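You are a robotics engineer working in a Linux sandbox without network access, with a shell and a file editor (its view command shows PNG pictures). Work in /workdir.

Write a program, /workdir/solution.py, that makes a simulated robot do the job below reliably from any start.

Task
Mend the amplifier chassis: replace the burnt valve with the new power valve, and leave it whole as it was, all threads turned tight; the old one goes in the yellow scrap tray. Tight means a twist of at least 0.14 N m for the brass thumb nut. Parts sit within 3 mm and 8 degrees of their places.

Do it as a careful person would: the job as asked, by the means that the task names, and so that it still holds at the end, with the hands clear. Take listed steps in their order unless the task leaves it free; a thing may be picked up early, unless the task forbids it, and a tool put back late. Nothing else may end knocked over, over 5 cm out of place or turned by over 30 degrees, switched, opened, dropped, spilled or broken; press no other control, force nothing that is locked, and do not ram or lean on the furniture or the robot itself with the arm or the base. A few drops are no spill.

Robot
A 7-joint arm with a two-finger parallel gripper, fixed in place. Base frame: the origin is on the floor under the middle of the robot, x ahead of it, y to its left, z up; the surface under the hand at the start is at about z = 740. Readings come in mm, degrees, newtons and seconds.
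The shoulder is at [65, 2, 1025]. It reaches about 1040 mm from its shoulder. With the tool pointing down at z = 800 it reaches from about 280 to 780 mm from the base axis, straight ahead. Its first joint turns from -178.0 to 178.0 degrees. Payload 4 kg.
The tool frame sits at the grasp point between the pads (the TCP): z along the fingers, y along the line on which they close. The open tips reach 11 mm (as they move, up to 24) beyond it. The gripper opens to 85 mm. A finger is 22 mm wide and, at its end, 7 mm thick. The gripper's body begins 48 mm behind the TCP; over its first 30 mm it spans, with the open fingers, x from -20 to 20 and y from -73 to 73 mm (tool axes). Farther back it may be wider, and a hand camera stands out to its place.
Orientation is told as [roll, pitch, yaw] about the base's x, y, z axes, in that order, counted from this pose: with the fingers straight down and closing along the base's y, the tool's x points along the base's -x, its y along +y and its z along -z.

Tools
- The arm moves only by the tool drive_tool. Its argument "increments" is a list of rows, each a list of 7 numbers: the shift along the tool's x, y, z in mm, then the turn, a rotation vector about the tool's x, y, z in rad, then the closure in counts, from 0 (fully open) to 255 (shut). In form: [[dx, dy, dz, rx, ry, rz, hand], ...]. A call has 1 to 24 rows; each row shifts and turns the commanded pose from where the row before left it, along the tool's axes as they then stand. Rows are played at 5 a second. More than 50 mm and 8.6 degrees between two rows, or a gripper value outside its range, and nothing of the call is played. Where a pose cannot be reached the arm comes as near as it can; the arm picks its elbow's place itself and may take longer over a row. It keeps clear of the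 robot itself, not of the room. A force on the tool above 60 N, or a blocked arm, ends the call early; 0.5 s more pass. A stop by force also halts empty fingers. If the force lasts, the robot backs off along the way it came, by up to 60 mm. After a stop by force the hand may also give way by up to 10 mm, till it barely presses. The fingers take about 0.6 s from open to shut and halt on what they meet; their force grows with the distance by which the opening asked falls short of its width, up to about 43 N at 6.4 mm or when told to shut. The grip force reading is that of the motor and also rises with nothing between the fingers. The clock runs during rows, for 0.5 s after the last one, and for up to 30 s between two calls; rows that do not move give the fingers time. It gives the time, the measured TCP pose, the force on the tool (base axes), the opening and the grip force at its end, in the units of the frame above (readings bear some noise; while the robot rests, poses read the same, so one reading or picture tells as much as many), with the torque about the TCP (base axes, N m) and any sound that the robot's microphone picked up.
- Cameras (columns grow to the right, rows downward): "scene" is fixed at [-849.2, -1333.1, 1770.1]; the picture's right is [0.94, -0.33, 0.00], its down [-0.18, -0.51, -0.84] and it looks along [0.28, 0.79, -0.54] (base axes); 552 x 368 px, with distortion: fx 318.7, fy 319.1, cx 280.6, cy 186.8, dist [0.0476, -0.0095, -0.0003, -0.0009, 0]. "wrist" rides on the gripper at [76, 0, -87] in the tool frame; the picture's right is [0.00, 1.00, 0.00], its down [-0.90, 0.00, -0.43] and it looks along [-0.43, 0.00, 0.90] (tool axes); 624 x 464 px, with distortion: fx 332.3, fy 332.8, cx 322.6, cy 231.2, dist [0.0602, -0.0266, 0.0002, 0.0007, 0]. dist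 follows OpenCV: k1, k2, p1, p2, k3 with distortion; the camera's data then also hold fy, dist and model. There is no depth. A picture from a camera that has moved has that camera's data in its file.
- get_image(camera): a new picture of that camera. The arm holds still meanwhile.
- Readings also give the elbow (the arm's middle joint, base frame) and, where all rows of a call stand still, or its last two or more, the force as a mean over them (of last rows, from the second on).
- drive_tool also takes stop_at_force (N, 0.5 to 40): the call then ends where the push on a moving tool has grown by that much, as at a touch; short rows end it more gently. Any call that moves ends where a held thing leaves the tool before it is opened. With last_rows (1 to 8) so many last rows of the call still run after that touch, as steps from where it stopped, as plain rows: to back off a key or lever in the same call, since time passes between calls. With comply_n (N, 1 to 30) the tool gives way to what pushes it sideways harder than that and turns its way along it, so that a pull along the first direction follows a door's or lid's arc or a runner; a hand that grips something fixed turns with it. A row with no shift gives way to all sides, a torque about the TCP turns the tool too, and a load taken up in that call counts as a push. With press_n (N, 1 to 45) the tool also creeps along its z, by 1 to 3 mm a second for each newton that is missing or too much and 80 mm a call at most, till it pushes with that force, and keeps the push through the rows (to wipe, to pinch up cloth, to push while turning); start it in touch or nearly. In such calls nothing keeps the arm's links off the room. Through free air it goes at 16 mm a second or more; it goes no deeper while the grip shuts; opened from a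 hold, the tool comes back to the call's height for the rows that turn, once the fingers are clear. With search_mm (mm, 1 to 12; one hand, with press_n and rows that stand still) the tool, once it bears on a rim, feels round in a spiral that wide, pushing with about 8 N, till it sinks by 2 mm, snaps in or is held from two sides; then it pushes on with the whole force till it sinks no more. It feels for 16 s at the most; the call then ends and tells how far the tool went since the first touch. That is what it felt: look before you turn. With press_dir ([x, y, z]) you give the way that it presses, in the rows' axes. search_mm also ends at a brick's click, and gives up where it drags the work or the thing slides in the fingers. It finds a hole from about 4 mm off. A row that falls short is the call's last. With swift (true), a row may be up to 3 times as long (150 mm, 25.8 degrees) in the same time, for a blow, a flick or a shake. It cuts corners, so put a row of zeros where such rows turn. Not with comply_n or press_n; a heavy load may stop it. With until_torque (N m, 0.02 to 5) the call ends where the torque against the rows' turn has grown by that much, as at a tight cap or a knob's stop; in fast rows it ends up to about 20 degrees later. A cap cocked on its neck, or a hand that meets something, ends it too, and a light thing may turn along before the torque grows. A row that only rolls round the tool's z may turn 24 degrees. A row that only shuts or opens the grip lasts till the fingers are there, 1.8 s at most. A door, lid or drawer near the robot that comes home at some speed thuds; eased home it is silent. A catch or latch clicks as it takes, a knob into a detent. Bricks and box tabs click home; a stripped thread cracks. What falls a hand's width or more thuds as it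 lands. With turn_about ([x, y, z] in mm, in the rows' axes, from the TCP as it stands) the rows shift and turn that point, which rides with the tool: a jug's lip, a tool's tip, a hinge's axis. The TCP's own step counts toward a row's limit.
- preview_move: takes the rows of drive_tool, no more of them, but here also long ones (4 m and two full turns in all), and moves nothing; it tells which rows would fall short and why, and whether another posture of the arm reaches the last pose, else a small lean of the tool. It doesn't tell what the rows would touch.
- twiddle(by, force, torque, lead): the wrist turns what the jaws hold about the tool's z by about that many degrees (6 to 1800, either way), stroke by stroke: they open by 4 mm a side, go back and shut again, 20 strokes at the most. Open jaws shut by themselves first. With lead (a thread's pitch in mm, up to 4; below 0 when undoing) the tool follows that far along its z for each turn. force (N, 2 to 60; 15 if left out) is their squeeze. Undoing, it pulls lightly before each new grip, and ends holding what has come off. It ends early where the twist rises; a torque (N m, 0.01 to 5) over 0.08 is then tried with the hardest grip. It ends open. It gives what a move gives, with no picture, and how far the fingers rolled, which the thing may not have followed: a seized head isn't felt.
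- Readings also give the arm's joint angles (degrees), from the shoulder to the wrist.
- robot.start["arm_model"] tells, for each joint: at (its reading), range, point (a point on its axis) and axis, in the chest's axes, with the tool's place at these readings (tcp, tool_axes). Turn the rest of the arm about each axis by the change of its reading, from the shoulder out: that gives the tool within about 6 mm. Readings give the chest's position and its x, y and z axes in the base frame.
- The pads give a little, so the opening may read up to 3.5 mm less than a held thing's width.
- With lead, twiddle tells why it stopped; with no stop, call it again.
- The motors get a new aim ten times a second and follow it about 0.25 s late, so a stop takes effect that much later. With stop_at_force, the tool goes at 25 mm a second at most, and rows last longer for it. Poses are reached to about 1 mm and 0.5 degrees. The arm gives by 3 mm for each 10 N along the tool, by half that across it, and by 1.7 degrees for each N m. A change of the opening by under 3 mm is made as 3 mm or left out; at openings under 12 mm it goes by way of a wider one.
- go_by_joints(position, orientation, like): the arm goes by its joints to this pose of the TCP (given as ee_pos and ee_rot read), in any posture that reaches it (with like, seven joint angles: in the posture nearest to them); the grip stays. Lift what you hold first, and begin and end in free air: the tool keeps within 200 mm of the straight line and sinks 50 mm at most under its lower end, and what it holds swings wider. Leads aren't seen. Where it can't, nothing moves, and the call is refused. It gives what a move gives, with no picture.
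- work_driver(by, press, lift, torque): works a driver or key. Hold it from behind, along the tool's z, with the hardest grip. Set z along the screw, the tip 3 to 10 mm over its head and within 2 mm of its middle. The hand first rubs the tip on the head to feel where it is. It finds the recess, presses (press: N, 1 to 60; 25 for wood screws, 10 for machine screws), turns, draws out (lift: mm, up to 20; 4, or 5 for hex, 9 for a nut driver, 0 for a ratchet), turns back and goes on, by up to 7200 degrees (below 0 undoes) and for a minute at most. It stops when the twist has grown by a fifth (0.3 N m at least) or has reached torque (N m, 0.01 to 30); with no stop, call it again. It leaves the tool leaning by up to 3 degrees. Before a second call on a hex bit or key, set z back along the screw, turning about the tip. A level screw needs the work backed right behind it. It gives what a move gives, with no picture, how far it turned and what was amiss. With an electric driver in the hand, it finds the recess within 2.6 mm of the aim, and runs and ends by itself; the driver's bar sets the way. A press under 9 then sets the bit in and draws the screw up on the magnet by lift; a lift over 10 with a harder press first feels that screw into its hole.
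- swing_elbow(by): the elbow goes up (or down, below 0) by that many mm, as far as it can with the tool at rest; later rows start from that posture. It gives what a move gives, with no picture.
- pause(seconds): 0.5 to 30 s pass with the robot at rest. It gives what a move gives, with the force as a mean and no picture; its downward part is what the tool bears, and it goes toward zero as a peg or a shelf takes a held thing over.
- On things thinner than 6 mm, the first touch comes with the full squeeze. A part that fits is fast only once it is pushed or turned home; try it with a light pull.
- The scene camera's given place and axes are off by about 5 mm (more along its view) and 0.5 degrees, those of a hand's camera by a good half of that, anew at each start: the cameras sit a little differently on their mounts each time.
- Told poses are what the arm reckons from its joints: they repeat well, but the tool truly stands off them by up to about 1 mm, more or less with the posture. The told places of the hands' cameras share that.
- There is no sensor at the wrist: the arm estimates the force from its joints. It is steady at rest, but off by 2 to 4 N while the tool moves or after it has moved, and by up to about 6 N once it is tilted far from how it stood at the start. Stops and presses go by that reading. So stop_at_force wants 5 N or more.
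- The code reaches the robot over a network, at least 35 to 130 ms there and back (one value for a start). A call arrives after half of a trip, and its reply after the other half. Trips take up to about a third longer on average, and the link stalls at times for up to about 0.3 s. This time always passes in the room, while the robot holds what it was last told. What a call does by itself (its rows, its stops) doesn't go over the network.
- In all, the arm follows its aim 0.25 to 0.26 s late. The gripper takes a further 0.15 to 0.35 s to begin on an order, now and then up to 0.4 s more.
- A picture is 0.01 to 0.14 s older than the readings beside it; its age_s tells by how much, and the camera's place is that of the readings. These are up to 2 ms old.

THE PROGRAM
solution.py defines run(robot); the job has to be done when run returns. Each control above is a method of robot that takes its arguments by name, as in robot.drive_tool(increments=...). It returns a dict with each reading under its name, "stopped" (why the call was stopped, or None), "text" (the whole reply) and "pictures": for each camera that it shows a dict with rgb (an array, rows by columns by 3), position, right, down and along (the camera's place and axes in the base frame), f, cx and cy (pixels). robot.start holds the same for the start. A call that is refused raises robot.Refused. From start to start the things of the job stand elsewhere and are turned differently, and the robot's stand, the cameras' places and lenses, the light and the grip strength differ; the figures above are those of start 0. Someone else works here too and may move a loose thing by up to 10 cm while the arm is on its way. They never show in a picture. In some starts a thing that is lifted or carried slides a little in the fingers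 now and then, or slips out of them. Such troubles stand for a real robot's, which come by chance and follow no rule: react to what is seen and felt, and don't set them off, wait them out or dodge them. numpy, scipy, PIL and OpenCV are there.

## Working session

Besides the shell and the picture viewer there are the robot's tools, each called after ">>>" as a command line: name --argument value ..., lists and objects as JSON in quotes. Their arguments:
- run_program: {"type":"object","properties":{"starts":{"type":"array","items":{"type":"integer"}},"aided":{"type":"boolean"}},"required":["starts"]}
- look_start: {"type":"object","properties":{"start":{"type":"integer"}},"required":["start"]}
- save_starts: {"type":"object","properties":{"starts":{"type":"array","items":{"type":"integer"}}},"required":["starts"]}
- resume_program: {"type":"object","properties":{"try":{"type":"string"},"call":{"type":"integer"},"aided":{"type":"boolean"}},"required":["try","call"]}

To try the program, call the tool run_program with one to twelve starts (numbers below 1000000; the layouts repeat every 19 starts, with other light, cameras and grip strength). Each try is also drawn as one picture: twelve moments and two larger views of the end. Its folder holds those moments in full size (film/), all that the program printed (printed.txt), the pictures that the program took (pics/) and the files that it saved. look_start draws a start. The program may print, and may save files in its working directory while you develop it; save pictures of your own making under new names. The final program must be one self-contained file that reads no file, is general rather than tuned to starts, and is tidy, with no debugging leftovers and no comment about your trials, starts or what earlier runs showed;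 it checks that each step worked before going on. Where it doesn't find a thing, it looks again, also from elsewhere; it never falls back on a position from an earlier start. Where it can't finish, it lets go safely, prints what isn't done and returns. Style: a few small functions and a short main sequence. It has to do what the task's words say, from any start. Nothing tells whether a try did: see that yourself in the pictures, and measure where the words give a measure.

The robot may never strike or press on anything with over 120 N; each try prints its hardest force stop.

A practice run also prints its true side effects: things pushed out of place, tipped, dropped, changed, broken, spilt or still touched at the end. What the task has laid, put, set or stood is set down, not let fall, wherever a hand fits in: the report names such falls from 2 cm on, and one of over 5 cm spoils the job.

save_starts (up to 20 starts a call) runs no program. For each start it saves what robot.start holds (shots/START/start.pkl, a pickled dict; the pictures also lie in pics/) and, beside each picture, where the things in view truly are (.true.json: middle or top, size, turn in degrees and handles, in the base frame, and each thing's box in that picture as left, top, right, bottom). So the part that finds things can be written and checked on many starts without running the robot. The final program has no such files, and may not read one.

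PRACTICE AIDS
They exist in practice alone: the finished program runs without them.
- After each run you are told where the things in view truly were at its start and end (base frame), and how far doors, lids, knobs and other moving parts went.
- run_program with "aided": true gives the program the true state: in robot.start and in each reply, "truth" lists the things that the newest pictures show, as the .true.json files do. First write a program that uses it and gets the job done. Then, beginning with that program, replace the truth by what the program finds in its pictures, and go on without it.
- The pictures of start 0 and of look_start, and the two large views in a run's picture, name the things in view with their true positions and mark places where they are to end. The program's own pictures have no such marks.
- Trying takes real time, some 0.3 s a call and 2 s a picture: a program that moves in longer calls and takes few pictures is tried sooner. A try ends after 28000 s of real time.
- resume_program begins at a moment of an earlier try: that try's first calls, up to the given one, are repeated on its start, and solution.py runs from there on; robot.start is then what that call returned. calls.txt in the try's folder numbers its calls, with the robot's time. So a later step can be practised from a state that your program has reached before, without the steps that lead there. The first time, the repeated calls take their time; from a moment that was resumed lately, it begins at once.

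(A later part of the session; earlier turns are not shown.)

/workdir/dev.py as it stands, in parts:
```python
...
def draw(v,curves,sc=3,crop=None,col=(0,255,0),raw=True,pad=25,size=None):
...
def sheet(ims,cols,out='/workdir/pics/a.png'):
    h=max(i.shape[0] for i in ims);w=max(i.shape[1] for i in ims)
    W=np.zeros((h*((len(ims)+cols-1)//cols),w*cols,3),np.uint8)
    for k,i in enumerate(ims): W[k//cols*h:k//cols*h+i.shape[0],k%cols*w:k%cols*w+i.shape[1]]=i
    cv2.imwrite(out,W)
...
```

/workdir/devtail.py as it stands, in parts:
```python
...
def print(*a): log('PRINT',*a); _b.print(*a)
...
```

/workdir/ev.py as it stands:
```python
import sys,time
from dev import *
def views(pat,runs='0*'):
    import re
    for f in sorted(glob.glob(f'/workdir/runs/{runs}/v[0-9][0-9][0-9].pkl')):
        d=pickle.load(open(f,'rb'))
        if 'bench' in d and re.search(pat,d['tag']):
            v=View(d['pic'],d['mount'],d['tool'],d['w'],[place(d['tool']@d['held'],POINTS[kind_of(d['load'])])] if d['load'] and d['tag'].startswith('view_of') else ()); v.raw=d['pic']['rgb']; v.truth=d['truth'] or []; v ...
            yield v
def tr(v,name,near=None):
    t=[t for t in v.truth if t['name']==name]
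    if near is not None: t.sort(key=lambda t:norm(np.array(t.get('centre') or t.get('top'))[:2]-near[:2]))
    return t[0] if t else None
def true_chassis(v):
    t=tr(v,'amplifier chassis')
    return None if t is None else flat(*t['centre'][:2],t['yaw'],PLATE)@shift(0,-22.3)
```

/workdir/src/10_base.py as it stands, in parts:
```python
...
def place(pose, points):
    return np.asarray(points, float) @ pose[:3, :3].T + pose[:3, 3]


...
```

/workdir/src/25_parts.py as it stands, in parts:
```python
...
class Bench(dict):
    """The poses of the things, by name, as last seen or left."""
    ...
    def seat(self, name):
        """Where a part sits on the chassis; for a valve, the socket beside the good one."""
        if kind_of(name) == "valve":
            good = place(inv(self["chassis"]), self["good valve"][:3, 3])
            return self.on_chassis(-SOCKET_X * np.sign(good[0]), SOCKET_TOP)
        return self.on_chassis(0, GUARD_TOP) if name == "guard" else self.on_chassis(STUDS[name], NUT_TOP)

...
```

>>> run_program --starts '[188,189,190,191,192,193,194,195,196,200,202,203]' --aided true

```text
start 188: the program ran to its end; ended at 926 s after 333 calls; force stops 0; side effects: none; picture: runs/027_start188/film.png
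truly, at the start (base frame, mm): amplifier chassis middle [404.0, 425.0, 829.0], turned -50.0 degrees; red valve guard middle [386.0, 411.0, 885.0], turned -50.0 degrees; power valve middle [368.0, 432.0, 841.0], turned -50.0 degrees; power valve middle [660.0, 254.0, 765.0], turned 42.0 degrees; brass thumb nut middle [342.0, 464.0, 900.0], turned -50.0 degrees; brass thumb nut middle [431.0, 357.0, 900.0], turned -50.0 degrees; burnt valve middle [404.0, 389.0, 841.0], turned -50.0 degrees; yellow scrap tray inside top [536.0, 116.0, 754.0], turned -47.0 degrees; amplifier board middle [439.0, 330.0, 753.0], turned -47.0 degrees; yellow scrap tray middle [536.0, 116.0, 762.0], turned -47.0 degrees
truly, at the end (base frame, mm): amplifier chassis middle [404.0, 425.0, 829.0], turned -50.0 degrees; red valve guard middle [388.0, 411.0, 885.0], turned -50.0 degrees; power valve middle [369.0, 432.0, 841.0], turned -50.0 degrees; power valve middle [404.0, 389.0, 841.0], turned -50.0 degrees; brass thumb nut middle [342.0, 465.0, 900.0], turned -124.0 degrees; burnt valve middle [539.0, 122.0, 769.0], turned 42.0 degrees; yellow scrap tray inside top [536.0, 116.0, 754.0], turned -47.0 degrees; yellow scrap tray middle [536.0, 116.0, 762.0], turned -47.0 degrees; amplifier board middle [440.0, 330.0, 753.0], turned -47.0 degrees; amplifier leaflet middle [625.0, 534.0, 873.0], turned -44.0 degrees
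Trouble: the guard is not where it should be.
The amplifier is mended.

start 189: the program ran to its end; ended at 943 s after 339 calls; force stops 0; side effects: none; picture: runs/027_start189/film.png
truly, at the start (base frame, mm): amplifier chassis middle [401.0, -477.0, 829.0], turned -123.0 degrees; red valve guard middle [382.0, -465.0, 885.0], turned -123.0 degrees; power valve middle [398.0, -441.0, 841.0], turned -123.0 degrees; power valve middle [268.0, -738.0, 765.0], turned 45.0 degrees; brass thumb nut middle [420.0, -406.0, 900.0], turned -123.0 degrees; brass thumb nut middle [344.0, -523.0, 900.0], turned -123.0 degrees; burnt valve middle [367.0, -488.0, 841.0], turned -123.0 degrees; yellow scrap tray inside top [136.0, -586.0, 754.0], turned -137.0 degrees; amplifier board middle [349.0, -489.0, 753.0], turned -137.0 degrees
truly, at the end (base frame, mm): amplifier chassis middle [401.0, -476.0, 829.0], turned -123.0 degrees; red valve guard middle [382.0, -465.0, 885.0], turned -123.0 degrees; power valve middle [397.0, -440.0, 841.0], turned -123.0 degrees; power valve middle [366.0, -487.0, 841.0], turned -123.0 degrees; burnt valve middle [139.0, -578.0, 769.0], turned -59.0 degrees; yellow scrap tray inside top [136.0, -586.0, 754.0], turned -137.0 degrees; yellow scrap tray middle [136.0, -586.0, 762.0], turned -137.0 degrees; amplifier board middle [349.0, -488.0, 753.0], turned -137.0 degrees; amplifier leaflet middle [537.0, -719.0, 873.0], turned -135.0 degrees
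truly, parts that move: brown carton right bottom flap turns from 90 (shut) to 0 (open) degrees: 1 at the start, 1 to 1 on the way, 1 at the end; brown carton left bottom flap turns from 90 (shut) to 0 (open) degrees: -1.1 at the start, -1.1 to -1.1 on the way, -1.1 at the end
Trouble: the right nut slipped out of the fingers.
The amplifier is mended.

start 190: the program ran to its end; ended at 757 s after 252 calls; force stops 0; side effects: none; picture: runs/027_start190/film.png
truly, at the start (base frame, mm): amplifier chassis middle [426.0, -92.0, 829.0], turned -125.0 degrees; red valve guard middle [408.0, -80.0, 885.0], turned -125.0 degrees; power valve middle [424.0, -57.0, 841.0], turned -125.0 degrees; power valve middle [510.0, -415.0, 798.0], turned -90.0 degrees; brass thumb nut middle [447.0, -22.0, 900.0], turned -125.0 degrees; brass thumb nut middle [368.0, -137.0, 900.0], turned -125.0 degrees; burnt valve middle [392.0, -103.0, 841.0], turned -125.0 degrees; yellow scrap tray inside top [375.0, -432.0, 754.0], turned -90.0 degrees
truly, at the end (base frame, mm): amplifier chassis middle [426.0, -92.0, 829.0], turned -125.0 degrees; red valve guard middle [408.0, -79.0, 885.0], turned -125.0 degrees; power valve middle [424.0, -56.0, 841.0], turned -125.0 degrees; power valve middle [390.0, -101.0, 842.0], turned -125.0 degrees; burnt valve middle [372.0, -429.0, 769.0], turned 172.0 degrees; yellow scrap tray inside top [375.0, -432.0, 754.0], turned -90.0 degrees; yellow scrap tray middle [375.0, -432.0, 762.0], turned -90.0 degrees; amplifier board middle [450.0, -210.0, 753.0], turned -90.0 degrees; amplifier leaflet middle [714.0, -222.0, 873.0], turned -90.0 degrees
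truly, parts that move: brown carton left bottom flap turns from 90 (shut) to 0 (open) degrees: -1.1 at the start, -1.1 to -1.1 on the way, -1.1 at the end; brown carton right bottom flap turns from 90 (shut) to 0 (open) degrees: 1 at the start, 1 to 1 on the way, 1 at the end; brown carton front bottom flap turns from 90 (shut) to 0 (open) degrees: 0.2 at the start, 0.2 to 0.2 on the way, 0.2 at the end
The amplifier is mended.

start 191: the program ran to its end; ended at 888 s after 314 calls; force stops 0; side effects: none; picture: runs/027_start191/film.png
truly, at the start (base frame, mm): amplifier chassis middle [253.0, 487.0, 829.0], turned -16.0 degrees; red valve guard middle [247.0, 465.0, 885.0], turned -16.0 degrees; power valve middle [220.0, 473.0, 841.0], turned -16.0 degrees; power valve middle [460.0, 620.0, 765.0], turned 100.0 degrees; brass thumb nut middle [314.0, 446.0, 900.0], turned -16.0 degrees; burnt valve middle [274.0, 458.0, 841.0], turned -16.0 degrees; yellow scrap tray inside top [482.0, 441.0, 754.0], turned 0.0 degrees
truly, at the end (base frame, mm): amplifier chassis middle [253.0, 487.0, 829.0], turned -16.0 degrees; red valve guard middle [247.0, 465.0, 885.0], turned -16.0 degrees; power valve middle [220.0, 472.0, 841.0], turned -16.0 degrees; power valve middle [274.0, 456.0, 841.0], turned -16.0 degrees; burnt valve middle [475.0, 438.0, 769.0], turned -90.0 degrees; yellow scrap tray inside top [482.0, 440.0, 754.0], turned 0.0 degrees; yellow scrap tray middle [482.0, 440.0, 762.0], turned 0.0 degrees; amplifier board middle [261.0, 517.0, 753.0], turned 0.0 degrees
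truly, parts that move: brown carton front bottom flap turns from 90 (shut) to 0 (open) degrees: 0.2 at the start, 0.2 to 0.2 on the way, 0.2 at the end
Trouble: the guard is not where it should be.
The amplifier is mended.

start 192: the program ran to its end; ended at 800 s after 257 calls; force stops 0; side effects: none; picture: runs/027_start192/film.png
truly, at the start (base frame, mm): amplifier chassis middle [313.0, -285.0, 829.0], turned -157.0 degrees; red valve guard middle [304.0, -264.0, 885.0], turned -157.0 degrees; power valve middle [330.0, -253.0, 841.0], turned -157.0 degrees; power valve middle [162.0, -557.0, 798.0], turned -133.0 degrees; brass thumb nut middle [369.0, -237.0, 900.0], turned -157.0 degrees; brass thumb nut middle [240.0, -291.0, 900.0], turned -157.0 degrees; burnt valve middle [279.0, -275.0, 841.0], turned -157.0 degrees; yellow scrap tray inside top [51.0, -478.0, 754.0], turned -133.0 degrees; yellow scrap tray middle [51.0, -478.0, 762.0], turned -133.0 degrees
truly, at the end (base frame, mm): amplifier chassis middle [313.0, -285.0, 829.0], turned -157.0 degrees; red valve guard middle [305.0, -264.0, 885.0], turned -157.0 degrees; power valve middle [330.0, -253.0, 841.0], turned -157.0 degrees; power valve middle [278.0, -274.0, 841.0], turned -157.0 degrees; brass thumb nut middle [369.0, -237.0, 900.0], turned -56.0 degrees; burnt valve middle [53.0, -475.0, 769.0], turned 119.0 degrees; yellow scrap tray inside top [51.0, -478.0, 754.0], turned -133.0 degrees; yellow scrap tray middle [51.0, -478.0, 762.0], turned -133.0 degrees; amplifier board middle [256.0, -366.0, 753.0], turned -133.0 degrees; amplifier leaflet middle [446.0, -570.0, 873.0], turned -136.0 degrees
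The amplifier is mended.

start 193: the program ran to its end; ended at 915 s after 328 calls; force stops 0; side effects: none; picture: runs/027_start193/film.png
truly, at the start (base frame, mm): amplifier chassis middle [303.0, -509.0, 829.0], turned -139.0 degrees; red valve guard middle [288.0, -492.0, 885.0], turned -139.0 degrees; power valve middle [309.0, -474.0, 841.0], turned -139.0 degrees; power valve middle [189.0, -760.0, 765.0], turned 56.0 degrees; brass thumb nut middle [340.0, -446.0, 900.0], turned -139.0 degrees; brass thumb nut middle [235.0, -539.0, 900.0], turned -139.0 degrees; burnt valve middle [267.0, -511.0, 841.0], turned -139.0 degrees; yellow scrap tray inside top [66.0, -621.0, 754.0], turned -136.0 degrees; yellow scrap tray middle [66.0, -621.0, 762.0], turned -136.0 degrees
truly, at the end (base frame, mm): amplifier chassis middle [303.0, -509.0, 829.0], turned -139.0 degrees; red valve guard middle [288.0, -493.0, 885.0], turned -139.0 degrees; power valve middle [309.0, -474.0, 841.0], turned -139.0 degrees; power valve middle [267.0, -511.0, 842.0], turned -139.0 degrees; brass thumb nut middle [341.0, -446.0, 900.0], turned -122.0 degrees; brass thumb nut middle [236.0, -539.0, 900.0], turned -93.0 degrees; burnt valve middle [68.0, -618.0, 769.0], turned -35.0 degrees; yellow scrap tray inside top [67.0, -622.0, 754.0], turned -136.0 degrees; yellow scrap tray middle [67.0, -622.0, 762.0], turned -136.0 degrees; amplifier board middle [278.0, -520.0, 753.0], turned -136.0 degrees; amplifier leaflet middle [440.0, -743.0, 873.0], turned -136.0 degrees
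The amplifier is mended.

start 194: the program ran to its end; ended at 796 s after 255 calls; force stops 0; side effects: none; picture: runs/027_start194/film.png
truly, at the start (base frame, mm): amplifier chassis middle [471.0, -506.0, 829.0], turned -178.0 degrees; red valve guard middle [470.0, -484.0, 885.0], turned -178.0 degrees; power valve middle [498.0, -482.0, 841.0], turned -178.0 degrees; power valve middle [223.0, -514.0, 798.0], turned -180.0 degrees; brass thumb nut middle [540.0, -481.0, 900.0], turned -178.0 degrees; burnt valve middle [442.0, -485.0, 841.0], turned -178.0 degrees; yellow scrap tray inside top [205.0, -379.0, 754.0], turned -180.0 degrees
truly, at the end (base frame, mm): amplifier chassis middle [472.0, -507.0, 829.0], turned -178.0 degrees; red valve guard middle [471.0, -485.0, 885.0], turned -178.0 degrees; power valve middle [499.0, -483.0, 841.0], turned -178.0 degrees; power valve middle [443.0, -485.0, 841.0], turned -178.0 degrees; burnt valve middle [203.0, -381.0, 769.0], turned 100.0 degrees; yellow scrap tray inside top [206.0, -380.0, 754.0], turned -180.0 degrees; yellow scrap tray middle [206.0, -380.0, 762.0], turned -180.0 degrees; amplifier board middle [428.0, -454.0, 753.0], turned -180.0 degrees; amplifier leaflet middle [447.0, -726.0, 873.0], turned -179.0 degrees
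truly, parts that move: brown carton left bottom flap turns from 90 (shut) to 0 (open) degrees: -1.1 at the start, -1.1 to -1.1 on the way, -1.1 at the end; brown carton front bottom flap turns from 90 (shut) to 0 (open) degrees: 0.2 at the start, 0.2 to 0.2 on the way, 0.2 at the end; brown carton right bottom flap turns from 90 (shut) to 0 (open) degrees: 1 at the start, 1 to 1 on the way, 1 at the end
The amplifier is mended.

start 195: the program ran to its end; ended at 905 s after 309 calls; force stops 0; side effects: none; picture: runs/027_start195/film.png
truly, at the start (base frame, mm): amplifier chassis middle [580.0, -130.0, 829.0], turned -48.0 degrees; red valve guard middle [563.0, -145.0, 885.0], turned -48.0 degrees; power valve middle [544.0, -124.0, 841.0], turned -48.0 degrees; power valve middle [699.0, -378.0, 765.0], turned -26.0 degrees; brass thumb nut middle [516.0, -93.0, 900.0], turned -48.0 degrees; brass thumb nut middle [610.0, -197.0, 900.0], turned -48.0 degrees; burnt valve middle [582.0, -166.0, 841.0], turned -48.0 degrees; yellow scrap tray inside top [513.0, -372.0, 754.0], turned -89.0 degrees; amplifier board middle [586.0, -149.0, 753.0], turned -89.0 degrees
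truly, at the end (base frame, mm): amplifier chassis middle [579.0, -130.0, 829.0], turned -48.0 degrees; red valve guard middle [564.0, -145.0, 885.0], turned -48.0 degrees; power valve middle [544.0, -124.0, 841.0], turned -48.0 degrees; power valve middle [582.0, -166.0, 841.0], turned -48.0 degrees; brass thumb nut middle [610.0, -197.0, 900.0], turned -88.0 degrees; burnt valve middle [509.0, -367.0, 769.0], turned -9.0 degrees; yellow scrap tray inside top [513.0, -372.0, 754.0], turned -89.0 degrees; yellow scrap tray middle [513.0, -372.0, 762.0], turned -89.0 degrees; amplifier board middle [585.0, -149.0, 753.0], turned -89.0 degrees; amplifier leaflet middle [883.0, -254.0, 873.0], turned -97.0 degrees
truly, parts that move: brown carton right bottom flap turns from 90 (shut) to 0 (open) degrees: 1 at the start, 1 to 1 on the way, 1 at the end
The amplifier is mended.

start 196: the program ran to its end; ended at 864 s after 298 calls; force stops 0; side effects: none; picture: runs/027_start196/film.png
truly, at the start (base frame, mm): amplifier chassis middle [153.0, 527.0, 829.0], turned -43.0 degrees; red valve guard middle [138.0, 510.0, 885.0], turned -43.0 degrees; power valve middle [117.0, 529.0, 841.0], turned -43.0 degrees; power valve middle [437.0, 469.0, 765.0], turned 33.0 degrees; brass thumb nut middle [87.0, 558.0, 900.0], turned -43.0 degrees; brass thumb nut middle [189.0, 463.0, 900.0], turned -43.0 degrees; burnt valve middle [158.0, 491.0, 841.0], turned -43.0 degrees; yellow scrap tray inside top [339.0, 355.0, 754.0], turned 122.0 degrees
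truly, at the end (base frame, mm): amplifier chassis middle [153.0, 528.0, 829.0], turned -43.0 degrees; red valve guard middle [137.0, 511.0, 885.0], turned -43.0 degrees; power valve middle [117.0, 530.0, 841.0], turned -43.0 degrees; power valve middle [158.0, 491.0, 841.0], turned -43.0 degrees; burnt valve middle [343.0, 359.0, 769.0], turned 34.0 degrees; yellow scrap tray inside top [339.0, 356.0, 754.0], turned 122.0 degrees; yellow scrap tray middle [339.0, 356.0, 762.0], turned 122.0 degrees; amplifier board middle [207.0, 549.0, 753.0], turned -48.0 degrees; amplifier leaflet middle [417.0, 749.0, 873.0], turned -42.0 degrees
Trouble: the arm fell short of its pose.
The amplifier is mended.

start 200: the program ran to its end; ended at 883 s after 324 calls; force stops 0; side effects: none; picture: runs/027_start200/film.png
truly, at the start (base frame, mm): amplifier chassis middle [546.0, 173.0, 829.0], turned 7.0 degrees; red valve guard middle [549.0, 151.0, 885.0], turned 7.0 degrees; power valve middle [521.0, 148.0, 841.0], turned 7.0 degrees; power valve middle [775.0, 25.0, 798.0], turned -46.0 degrees; brass thumb nut middle [479.0, 143.0, 900.0], turned 7.0 degrees; burnt valve middle [576.0, 154.0, 841.0], turned 7.0 degrees; yellow scrap tray inside top [691.0, -82.0, 754.0], turned -46.0 degrees
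truly, at the end (base frame, mm): amplifier chassis middle [546.0, 173.0, 829.0], turned 7.0 degrees; red valve guard middle [549.0, 150.0, 885.0], turned 7.0 degrees; power valve middle [521.0, 148.0, 841.0], turned 7.0 degrees; power valve middle [577.0, 154.0, 841.0], turned 7.0 degrees; burnt valve middle [689.0, -77.0, 769.0], turned 54.0 degrees; yellow scrap tray inside top [691.0, -81.0, 754.0], turned -46.0 degrees; yellow scrap tray middle [691.0, -81.0, 762.0], turned -46.0 degrees; amplifier board middle [589.0, 129.0, 753.0], turned -46.0 degrees; amplifier leaflet middle [754.0, 361.0, 873.0], turned -49.0 degrees
truly, parts that move: brown carton front bottom flap turns from 90 (shut) to 0 (open) degrees: 0.2 at the start, 0.2 to 0.2 on the way, 0.2 at the end; brown carton right bottom flap turns from 90 (shut) to 0 (open) degrees: 1 at the start, 1 to 1 on the way, 1 at the end
Trouble: the right nut slipped out of the fingers.
Trouble: the right nut slipped out of the fingers.
Trouble: the right nut slipped out of the fingers.
The amplifier is mended.

start 202: the program ran to its end; ended at 1076 s after 340 calls; force stops 0; side effects: none; picture: runs/027_start202/film.png
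truly, at the start (base frame, mm): amplifier chassis middle [309.0, 468.0, 829.0], turned -54.0 degrees; red valve guard middle [290.0, 454.0, 885.0], turned -54.0 degrees; power valve middle [274.0, 477.0, 841.0], turned -54.0 degrees; power valve middle [585.0, 317.0, 765.0], turned -3.0 degrees; brass thumb nut middle [249.0, 511.0, 900.0], turned -54.0 degrees; brass thumb nut middle [332.0, 398.0, 900.0], turned -54.0 degrees; burnt valve middle [307.0, 432.0, 841.0], turned -54.0 degrees; yellow scrap tray inside top [446.0, 194.0, 754.0], turned -46.0 degrees; yellow scrap tray middle [446.0, 194.0, 762.0], turned -46.0 degrees; amplifier board middle [347.0, 406.0, 753.0], turned -46.0 degrees
truly, at the end (base frame, mm): amplifier chassis middle [309.0, 467.0, 829.0], turned -54.0 degrees; red valve guard middle [290.0, 455.0, 885.0], turned -54.0 degrees; power valve middle [274.0, 477.0, 841.0], turned -54.0 degrees; power valve middle [307.0, 432.0, 841.0], turned 80.0 degrees; burnt valve middle [444.0, 193.0, 769.0], turned -144.0 degrees; yellow scrap tray inside top [446.0, 194.0, 754.0], turned -46.0 degrees; yellow scrap tray middle [446.0, 194.0, 762.0], turned -46.0 degrees; amplifier board middle [347.0, 406.0, 753.0], turned -46.0 degrees
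Trouble: the left nut slipped out of the fingers.
The amplifier is mended.

start 203: the program ran to its end; ended at 998 s after 360 calls; force stops 0; side effects: none; picture: runs/027_start203/film.png
truly, at the start (base frame, mm): amplifier chassis middle [384.0, -478.0, 829.0], turned -143.0 degrees; red valve guard middle [370.0, -460.0, 885.0], turned -143.0 degrees; power valve middle [392.0, -443.0, 841.0], turned -143.0 degrees; power valve middle [215.0, -837.0, 765.0], turned 81.0 degrees; brass thumb nut middle [426.0, -417.0, 900.0], turned -143.0 degrees; burnt valve middle [348.0, -477.0, 841.0], turned -143.0 degrees; yellow scrap tray inside top [97.0, -705.0, 754.0], turned -133.0 degrees
truly, at the end (base frame, mm): amplifier chassis middle [385.0, -478.0, 829.0], turned -143.0 degrees; red valve guard middle [371.0, -460.0, 885.0], turned -143.0 degrees; power valve middle [393.0, -443.0, 841.0], turned -143.0 degrees; power valve middle [349.0, -477.0, 841.0], turned -143.0 degrees; burnt valve middle [100.0, -697.0, 769.0], turned 117.0 degrees; yellow scrap tray inside top [98.0, -705.0, 754.0], turned -133.0 degrees; yellow scrap tray middle [98.0, -705.0, 762.0], turned -133.0 degrees; amplifier board middle [304.0, -594.0, 753.0], turned -133.0 degrees; amplifier leaflet middle [534.0, -764.0, 873.0], turned -136.0 degrees
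truly, parts that move: brown carton right bottom flap turns from 90 (shut) to 0 (open) degrees: 1 at the start, 1 to 1 on the way, 1 at the end; brown carton left bottom flap turns from 90 (shut) to 0 (open) degrees: -1.1 at the start, -1.1 to -1.1 on the way, -1.1 at the end
Trouble: the guard slipped out of the fingers.
Trouble: the guard is not where it should be.
The amplifier is mended.
```

```bash
cd /workdir; for s in 189 200 202 203 196; do echo == $s; grep -B3 "PRINT Trouble" runs/027_start$s/log.txt | cut -c1-260; grep "LOCATED" runs/027_start$s/log.txt | tail -9| cut -c1-100; done
```

```text
== 189
    t418 W663 move<travel<hover [330.7, -349.5, 959.5] [-0.1, 0.0, -76.8] F [-2.3, 0.0, 1.2] Tz -0.17 w 20.5 q [-57, 23, -7, 94, 3, 62, 152] 
    t420 W665 move<travel<hover [329.7, -349.8, 806.3] [-0.1, 0.0, -76.8] F [-2.3, -1.2, 2.2] Tz -0.15 w 20.5 q [-55, 36, -5, 105, 4, 38, 151] 
    t422 W667 move<put_down<park [330.1, -350.1, 786.9] [0.0, -0.1, -76.8] F [-0.3, -0.9, 5.0] Tz -0.08 w 0.0 q [-55, 38, -4, 106, 5, 35, 150] stopped in row 6: the held thing left the tool; the commanded pose is now the measured one
PRINT Trouble: the right nut slipped out of the fingers.
LOCATED right nut chassis [ -68. -107.  -42.] board [ -81. -112.   13.] tilt 0
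LOCATED guard chassis [  50. -133.  -38.] board [  40. -109.   17.] tilt 0
LOCATED burnt valve chassis [ 255. -156.  -35.] board [245. -83.  20.] tilt 92
LOCATED new valve chassis [253.  -7. -38.] board [208.  61.  16.] tilt 0
LOCATED new valve chassis [27. -0.  6.] board [-13.  15.  61.] tilt 1
LOCATED guard chassis [  50. -133.  -38.] board [  40. -109.   17.] tilt 0
LOCATED left nut chassis [-187.    4.  -42.] board [-222.  -32.   13.] tilt 0
LOCATED right nut chassis [ -69. -107.  -42.] board [ -81. -112.   13.] tilt 0
LOCATED burnt valve chassis [ 255. -156.  -35.] board [245. -84.  20.] tilt 92
== 200
    t623 W881 grip<take<set_on_stud [524.3, 317.9, 776.3] [0.1, 0.0, -44.1] F [-0.8, -0.2, 2.2] Tz -0.1 w 20.7 q [33, 50, -2, 80, 2, 48, 100] 
    t625 W884 move<lift<take [525.0, 318.4, 801.4] [0.2, 0.0, -44.1] F [-2.1, 0.3, -0.4] Tz -0.27 w 20.7 q [32, 48, -2, 79, 2, 51, 99] 
    t626 W886 move<go_up<travel [524.4, 317.9, 904.1] [0.2, 0.0, -44.1] F [-1.4, 0.1, 1.3] Tz -0.15 w 0.0 q [32, 41, -3, 73, 2, 65, 99] stopped in row 4: the held thing left the tool; the commanded pose is now the measured one
PRINT Trouble: the right nut slipped out of the fingers.
--
    t663 W923 grip<take<lay_out [519.7, 313.0, 777.4] [0.5, 11.9, 47.1] F [-1.5, 1.5, 1.4] Tz 0.07 w 20.4 q [45, 58, 23, 66, -17, 70, -156] 
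    t665 W925 move<lift<take [520.8, 313.5, 802.9] [0.4, 11.8, 47.1] F [-2.6, 1.4, -0.9] Tz -0.14 w 20.4 q [45, 56, 23, 64, -17, 73, -156] 
    t685 W965 move<go_up<travel [520.5, 313.1, 936.4] [0.4, 11.9, 47.2] F [-0.6, 2.3, -0.4] Tz -0.06 w 0.0 q [45, 48, 25, 55, -15, 90, -157] heard: thud | stopped in row 5: the held thing left the tool; the commanded pose is now the measured one
PRINT Trouble: the right nut slipped out of the fingers.
--
    t711 W989 grip<take<lay_out [470.1, 312.5, 773.6] [-0.2, 58.0, 141.2] F [-0.3, 1.8, 2.3] Tz -0.05 w 21.8 q [70, 62, 6, 90, 57, 64, -149] 
    t713 W992 move<lift<take [470.4, 312.5, 798.6] [-0.2, 58.0, 141.2] F [-0.2, -0.6, -0.7] Tz 0.11 w 21.8 q [70, 59, 6, 90, 57, 65, -147] 
    t728 W1019 move<go_up<travel [469.8, 312.5, 901.3] [-0.3, 57.8, 141.2] F [-0.3, 0.4, 1.2] Tz 0.04 w 0.0 q [70, 48, 5, 91, 54, 71, -137] stopped in row 4: the held thing left the tool; the commanded pose is now the measured one
PRINT Trouble: the right nut slipped out of the fingers.
LOCATED new valve chassis [ 211. -150.  -38.] board [202.  62.  16.] tilt 0
LOCATED new valve chassis [28.  0.  5.] board [-29.  11.  60.] tilt 1
LOCATED guard chassis [  48. -124.  -38.] board [ 81. -50.  17.] tilt 0
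LOCATED left nut chassis [-181.  104.  -42.] board [-240.  -89.   13.] tilt 0
LOCATED right nut chassis [ -3. 168. -42.] board [-181.   90.   13.] tilt 0
LOCATED right nut chassis [-14. 160. -44.] board [-181.   76.   11.] tilt 89
LOCATED right nut chassis [-47. 158. -55.] board [-200.   49.    0.] tilt 180
LOCATED right nut chassis [ -5. 142. -42.] board [-161.   72.   13.] tilt 0
LOCATED burnt valve chassis [ 136. -262.  -35.] board [244. -66.  20.] tilt 92
== 202
    t221 W338 spin<unscrew<remove_nut [249.6, 510.4, 924.2] [-0.2, 0.0, 129.2] F [2.0, -0.1, 0.1] Tz 0.02 w 34.0 q [105, 58, 82, 77, -58, 90, -79] 
    t242 W364 twiddle<<genexpr><unscrew [249.9, 511.2, 931.4] [0.1, 0.0, 79.6] F [0.5, -0.8, -0.2] Tz 0.03 w 20.4 q [44, 47, -51, 73, 36, 75, 164] fingers rolled: -330.0 | strokes: 2 | stopped: it has come off its thread and is still held
    t244 W366 move<lift<unscrew [249.9, 511.2, 956.4] [0.1, -0.1, 79.7] F [1.7, 0.1, 0.6] Tz -0.03 w 0.0 q [44, 45, -52, 71, 35, 79, 165] stopped in row 7: the held thing left the tool; the commanded pose is now the measured one
PRINT Trouble: the left nut slipped out of the fingers.
LOCATED right nut chassis [193.  39. -42.] board [121.  10.  13.] tilt 0
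LOCATED guard chassis [456.  33. -48.] board [381. -29.   7.] tilt 0
LOCATED burnt valve chassis [331. -26. -35.] board [250. -73.  20.] tilt 92
LOCATED new valve chassis [269. 103. -38.] board [204.  63.  16.] tilt 0
LOCATED new valve chassis [29.  0.  5.] board [-47.  -7.  60.] tilt 1
LOCATED guard chassis [456.  33. -48.] board [381. -29.   7.] tilt 0
LOCATED left nut chassis [-151. -108.  -42.] board [-239.  -92.   13.] tilt 0
LOCATED right nut chassis [193.  39. -42.] board [121.  10.  13.] tilt 0
LOCATED burnt valve chassis [331. -27. -35.] board [249. -73.  20.] tilt 92
== 203
    t604 W852 move<reach_for<take [242.7, -646.7, 773.3] [0.0, -0.2, 106.1] F [0.3, -1.8, -2.5] Tz 0.12 w 58.7 q [-74, 65, 0, 47, 0, 68, 0] 
    t606 W855 grip<take<fit_guard [242.3, -646.8, 773.8] [0.1, -0.1, 106.1] F [-0.5, -1.2, 0.8] Tz 0.03 w 46.1 q [-74, 65, 0, 47, 0, 67, 0] 
    t608 W858 move<lift<take [242.6, -647.1, 798.8] [0.2, -0.1, 106.0] F [-1.2, -0.6, -3.3] Tz -0.19 w 33.8 q [-74, 63, 0, 46, 0, 70, 0] stopped in row 7: the held thing left the tool; the commanded pose is now the measured one
PRINT Trouble: the guard slipped out of the fingers.
--
    t621 W874 grip<plan_grasp<reach_for [219.3, -606.5, 911.2] [0.0, 17.6, 119.9] F [0.0, -1.9, -2.0] Tz 0.06 w 58.7 q [-80, 38, -4, 80, -3, 44, 19] 
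    t623 W875 move<travel<reach_for [243.3, -647.1, 828.9] [-0.1, -0.2, 106.3] F [-0.9, -1.9, -2.8] Tz -0.09 w 58.7 q [-73, 61, 3, 44, -3, 74, 2] 
  [look 48] reach_for<take<fit_guard
PRINT Trouble: the guard is not where it should be.
LOCATED new valve chassis [325. 165. -39.] board [206.  64.  16.] tilt 0
LOCATED new valve chassis [27.  1.  6.] board [-115.  -47.   61.] tilt 1
LOCATED guard chassis [214.  72. -38.] board [81. -9. 17.] tilt 0
LOCATED guard chassis [214.  73. -38.] board [81. -8. 17.] tilt 0
LOCATED guard chassis [239. 147. -38.] board [119.  61.  17.] tilt 0
LOCATED guard chassis [212.  71. -38.] board [79. -9. 17.] tilt 0
LOCATED left nut chassis [-125.  -91.  -42.] board [-282. -110.   13.] tilt 0
LOCATED right nut chassis [250. -25. -42.] board [ 100. -110.   13.] tilt 0
LOCATED burnt valve chassis [390.  26. -35.] board [246. -85.  20.] tilt 92
== 196
  [look 0] find_board<survey
    t2 W5 move<travel<view_of [-0.7, 390.9, 1133.3] [0.5, 2.0, -4.9] F [0.4, 0.4, -0.5] Tz 0.04 w 85.3 q [83, 11, -17, 78, 1, 89, 74] out of reach, approached as far as the arm can: row 2 (row 2: the arm would meet the robot's body; short by 33.0 mm and 5.0 de
PRINT Trouble: the arm fell short of its pose.
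LOCATED right nut chassis [170. -49. -42.] board [ 160. -111.   13.] tilt 0
LOCATED guard chassis [-11. 170. -38.] board [-40.  91.  17.] tilt 0
LOCATED burnt valve chassis [223.  30. -35.] board [206. -27.  20.] tilt 92
LOCATED new valve chassis [235. 118. -38.] board [210.  61.  16.] tilt 0
LOCATED new valve chassis [28. -0.  6.] board [ 14. -75.  61.] tilt 0
LOCATED guard chassis [-11. 170. -38.] board [-40.  91.  17.] tilt 0
LOCATED left nut chassis [-187.    3.  -42.] board [-200.  -91.   13.] tilt 0
LOCATED right nut chassis [170. -49. -42.] board [ 160. -111.   13.] tilt 0
LOCATED burnt valve chassis [223.  31. -35.] board [206. -26.  20.] tilt 92
```

View /workdir/runs/027_start202/film.png

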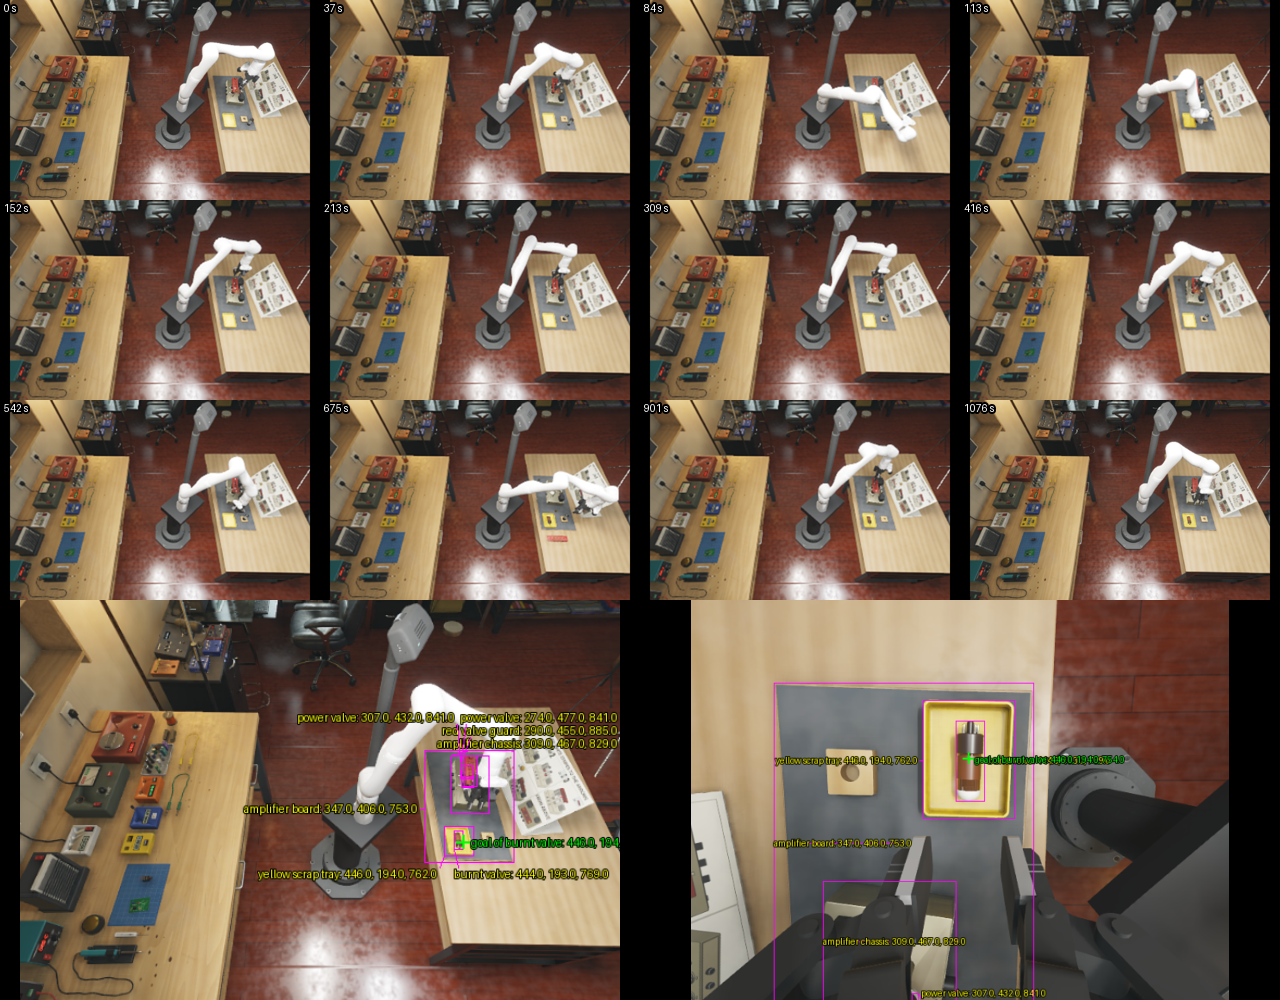

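```bash
cd /workdir && grep -n "plug_in\|push_home\|find_in_socket\|fit_spare" runs/027_start202/log.txt | cut -c1-330; cat > t78.py <<'E'
from ev import *
ims=[]
for v in views('plug_in|find_in_socket|fit_guard|set_on_stud',sys.argv[1]):
    b=Bench(v.d['bench']); s=b.seat('new valve')
    t=tr(v,'power valve',s[:3,3]); print(v.id,v.d['tag'][:30],t)
    if 'plug_in' in v.d['tag'] or 'socket' in v.d['tag']: ims.append(draw(v,[place(s,[(0,0,0),(0,0,76),(0,-30,0),(30,0,0),(-30,0,0)])],size=450,pad=50))
sheet(ims,4)
E
python3 t78.py 027_start202
```

```text
209:  [look 41] reach_for<take<fit_spare
212:  [look 42] reach_for<take<fit_spare
214:    t682 W912 grip<take<fit_spare [534.4, 298.5, 839.6] [0.0, -15.0, -177.6] F [-0.1, 1.6, 3.1] Tz 0.14 w 27.4 q [27, 55, -2, 59, -5, 79, -25] 
219:  [look 43] check_load<check_stripe<plug_in<fit_spare
222:    t699 W934 move<touch_down<plug_in [305.7, 431.9, 892.4] [0.0, -15.1, 6.4] F [2.3, 0.7, 3.4] Tz 0.1 w 27.4 q [54, 31, -20, 98, 32, 49, 93] stopped in row 6: the force on the tool changed by as much as was asked; the commanded pose now lies on the row's line, as far along as the tool got
223:    t701 W938 press<push_home<plug_in [305.8, 432.7, 881.4] [-0.3, -16.1, 6.6] F [-1.0, -8.2, 31.2] Tz 0.32 w 27.4 q [56, 32, -19, 99, 34, 48, 91] 
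224:    t702 W940 by_joints<press<push_home [305.6, 432.4, 882.3] [-0.2, -16.3, 6.6] F [1.4, -2.3, 6.3] Tz 0.2 w 27.4 q [56, 32, -19, 99, 35, 48, 90] 
225:  [look 44] check_load<plug_in<fit_spare
226:    t703 W943 move<settle<plug_in [304.0, 432.2, 882.3] [-0.1, -17.5, 6.8] F [2.5, 0.5, 2.2] Tz 0.14 w 27.4 q [57, 32, -18, 100, 36, 47, 89] 
227:    t704 W944 by_joints<settle<plug_in [303.9, 432.1, 882.4] [0.0, -17.6, 6.7] F [2.4, 1.1, 2.2] Tz 0.14 w 27.4 q [57, 32, -18, 100, 36, 47, 88] 
228:    t705 W946 grip<release<plug_in [304.0, 431.7, 882.1] [-0.5, -17.9, 6.8] F [2.9, -1.0, 2.1] Tz 0.03 w 35.9 q [57, 32, -18, 100, 36, 47, 88] 
231:  [look 45] view_of<find_in_socket<locate<locate
235:  [look 46] view_of<find_in_socket<locate<locate
027_start202:043 check_load<check_stripe<plug_i {'name': 'power valve', 'centre': [307.0, 430.0, 887.0], 'size': [31.0, 31.0, 90.0], 'yaw': 78.0, 'tilt': 0, 'foot_top_z': [842.0, 932.0]}
027_start202:044 check_load<plug_in<fit_spare {'name': 'power valve', 'centre': [308.0, 432.0, 841.0], 'size': [31.0, 31.0, 90.0], 'yaw': 79.0, 'tilt': 1, 'foot_top_z': [795.0, 886.0]}
027_start202:045 view_of<find_in_socket<locate< {'name': 'power valve', 'centre': [307.0, 432.0, 841.0], 'size': [31.0, 31.0, 90.0], 'yaw': 80.0, 'tilt': 1, 'foot_top_z': [796.0, 886.0]}
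027_start202:046 view_of<find_in_socket<locate< {'name': 'power valve', 'centre': [307.0, 432.0, 841.0], 'size': [31.0, 31.0, 90.0], 'yaw': 80.0, 'tilt': 1, 'foot_top_z': [796.0, 886.0]}
027_start202:048 reach_for<take<fit_guard {'name': 'power valve', 'centre': [307.0, 432.0, 841.0], 'size': [31.0, 31.0, 90.0], 'yaw': 80.0, 'tilt': 1, 'foot_top_z': [796.0, 886.0]}
027_start202:049 reach_for<take<fit_guard {'name': 'power valve', 'centre': [307.0, 432.0, 841.0], 'size': [31.0, 31.0, 90.0], 'yaw': 80.0, 'tilt': 1, 'foot_top_z': [796.0, 886.0]}
027_start202:050 check_load<fit_guard {'name': 'power valve', 'centre': [307.0, 432.0, 841.0], 'size': [31.0, 31.0, 90.0], 'yaw': 80.0, 'tilt': 1, 'foot_top_z': [796.0, 886.0]}
027_start202:052 reach_for<take<set_on_stud<fit {'name': 'power valve', 'centre': [307.0, 432.0, 841.0], 'size': [31.0, 31.0, 90.0], 'yaw': 80.0, 'tilt': 1, 'foot_top_z': [796.0, 886.0]}
027_start202:053 reach_for<take<set_on_stud<fit {'name': 'power valve', 'centre': [307.0, 432.0, 841.0], 'size': [31.0, 31.0, 90.0], 'yaw': 80.0, 'tilt': 1, 'foot_top_z': [796.0, 886.0]}
027_start202:054 check_load<set_on_stud<fit_nut {'name': 'power valve', 'centre': [307.0, 432.0, 841.0], 'size': [31.0, 31.0, 90.0], 'yaw': 80.0, 'tilt': 1, 'foot_top_z': [796.0, 886.0]}
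027_start202:056 reach_for<take<set_on_stud<fit {'name': 'power valve', 'centre': [307.0, 432.0, 841.0], 'size': [31.0, 31.0, 90.0], 'yaw': 80.0, 'tilt': 0, 'foot_top_z': [796.0, 886.0]}
027_start202:057 reach_for<take<set_on_stud<fit {'name': 'power valve', 'centre': [307.0, 432.0, 841.0], 'size': [31.0, 31.0, 90.0], 'yaw': 80.0, 'tilt': 0, 'foot_top_z': [796.0, 886.0]}
027_start202:058 check_load<set_on_stud<fit_nut {'name': 'power valve', 'centre': [307.0, 432.0, 841.0], 'size': [31.0, 31.0, 90.0], 'yaw': 80.0, 'tilt': 0, 'foot_top_z': [796.0, 886.0]}
```

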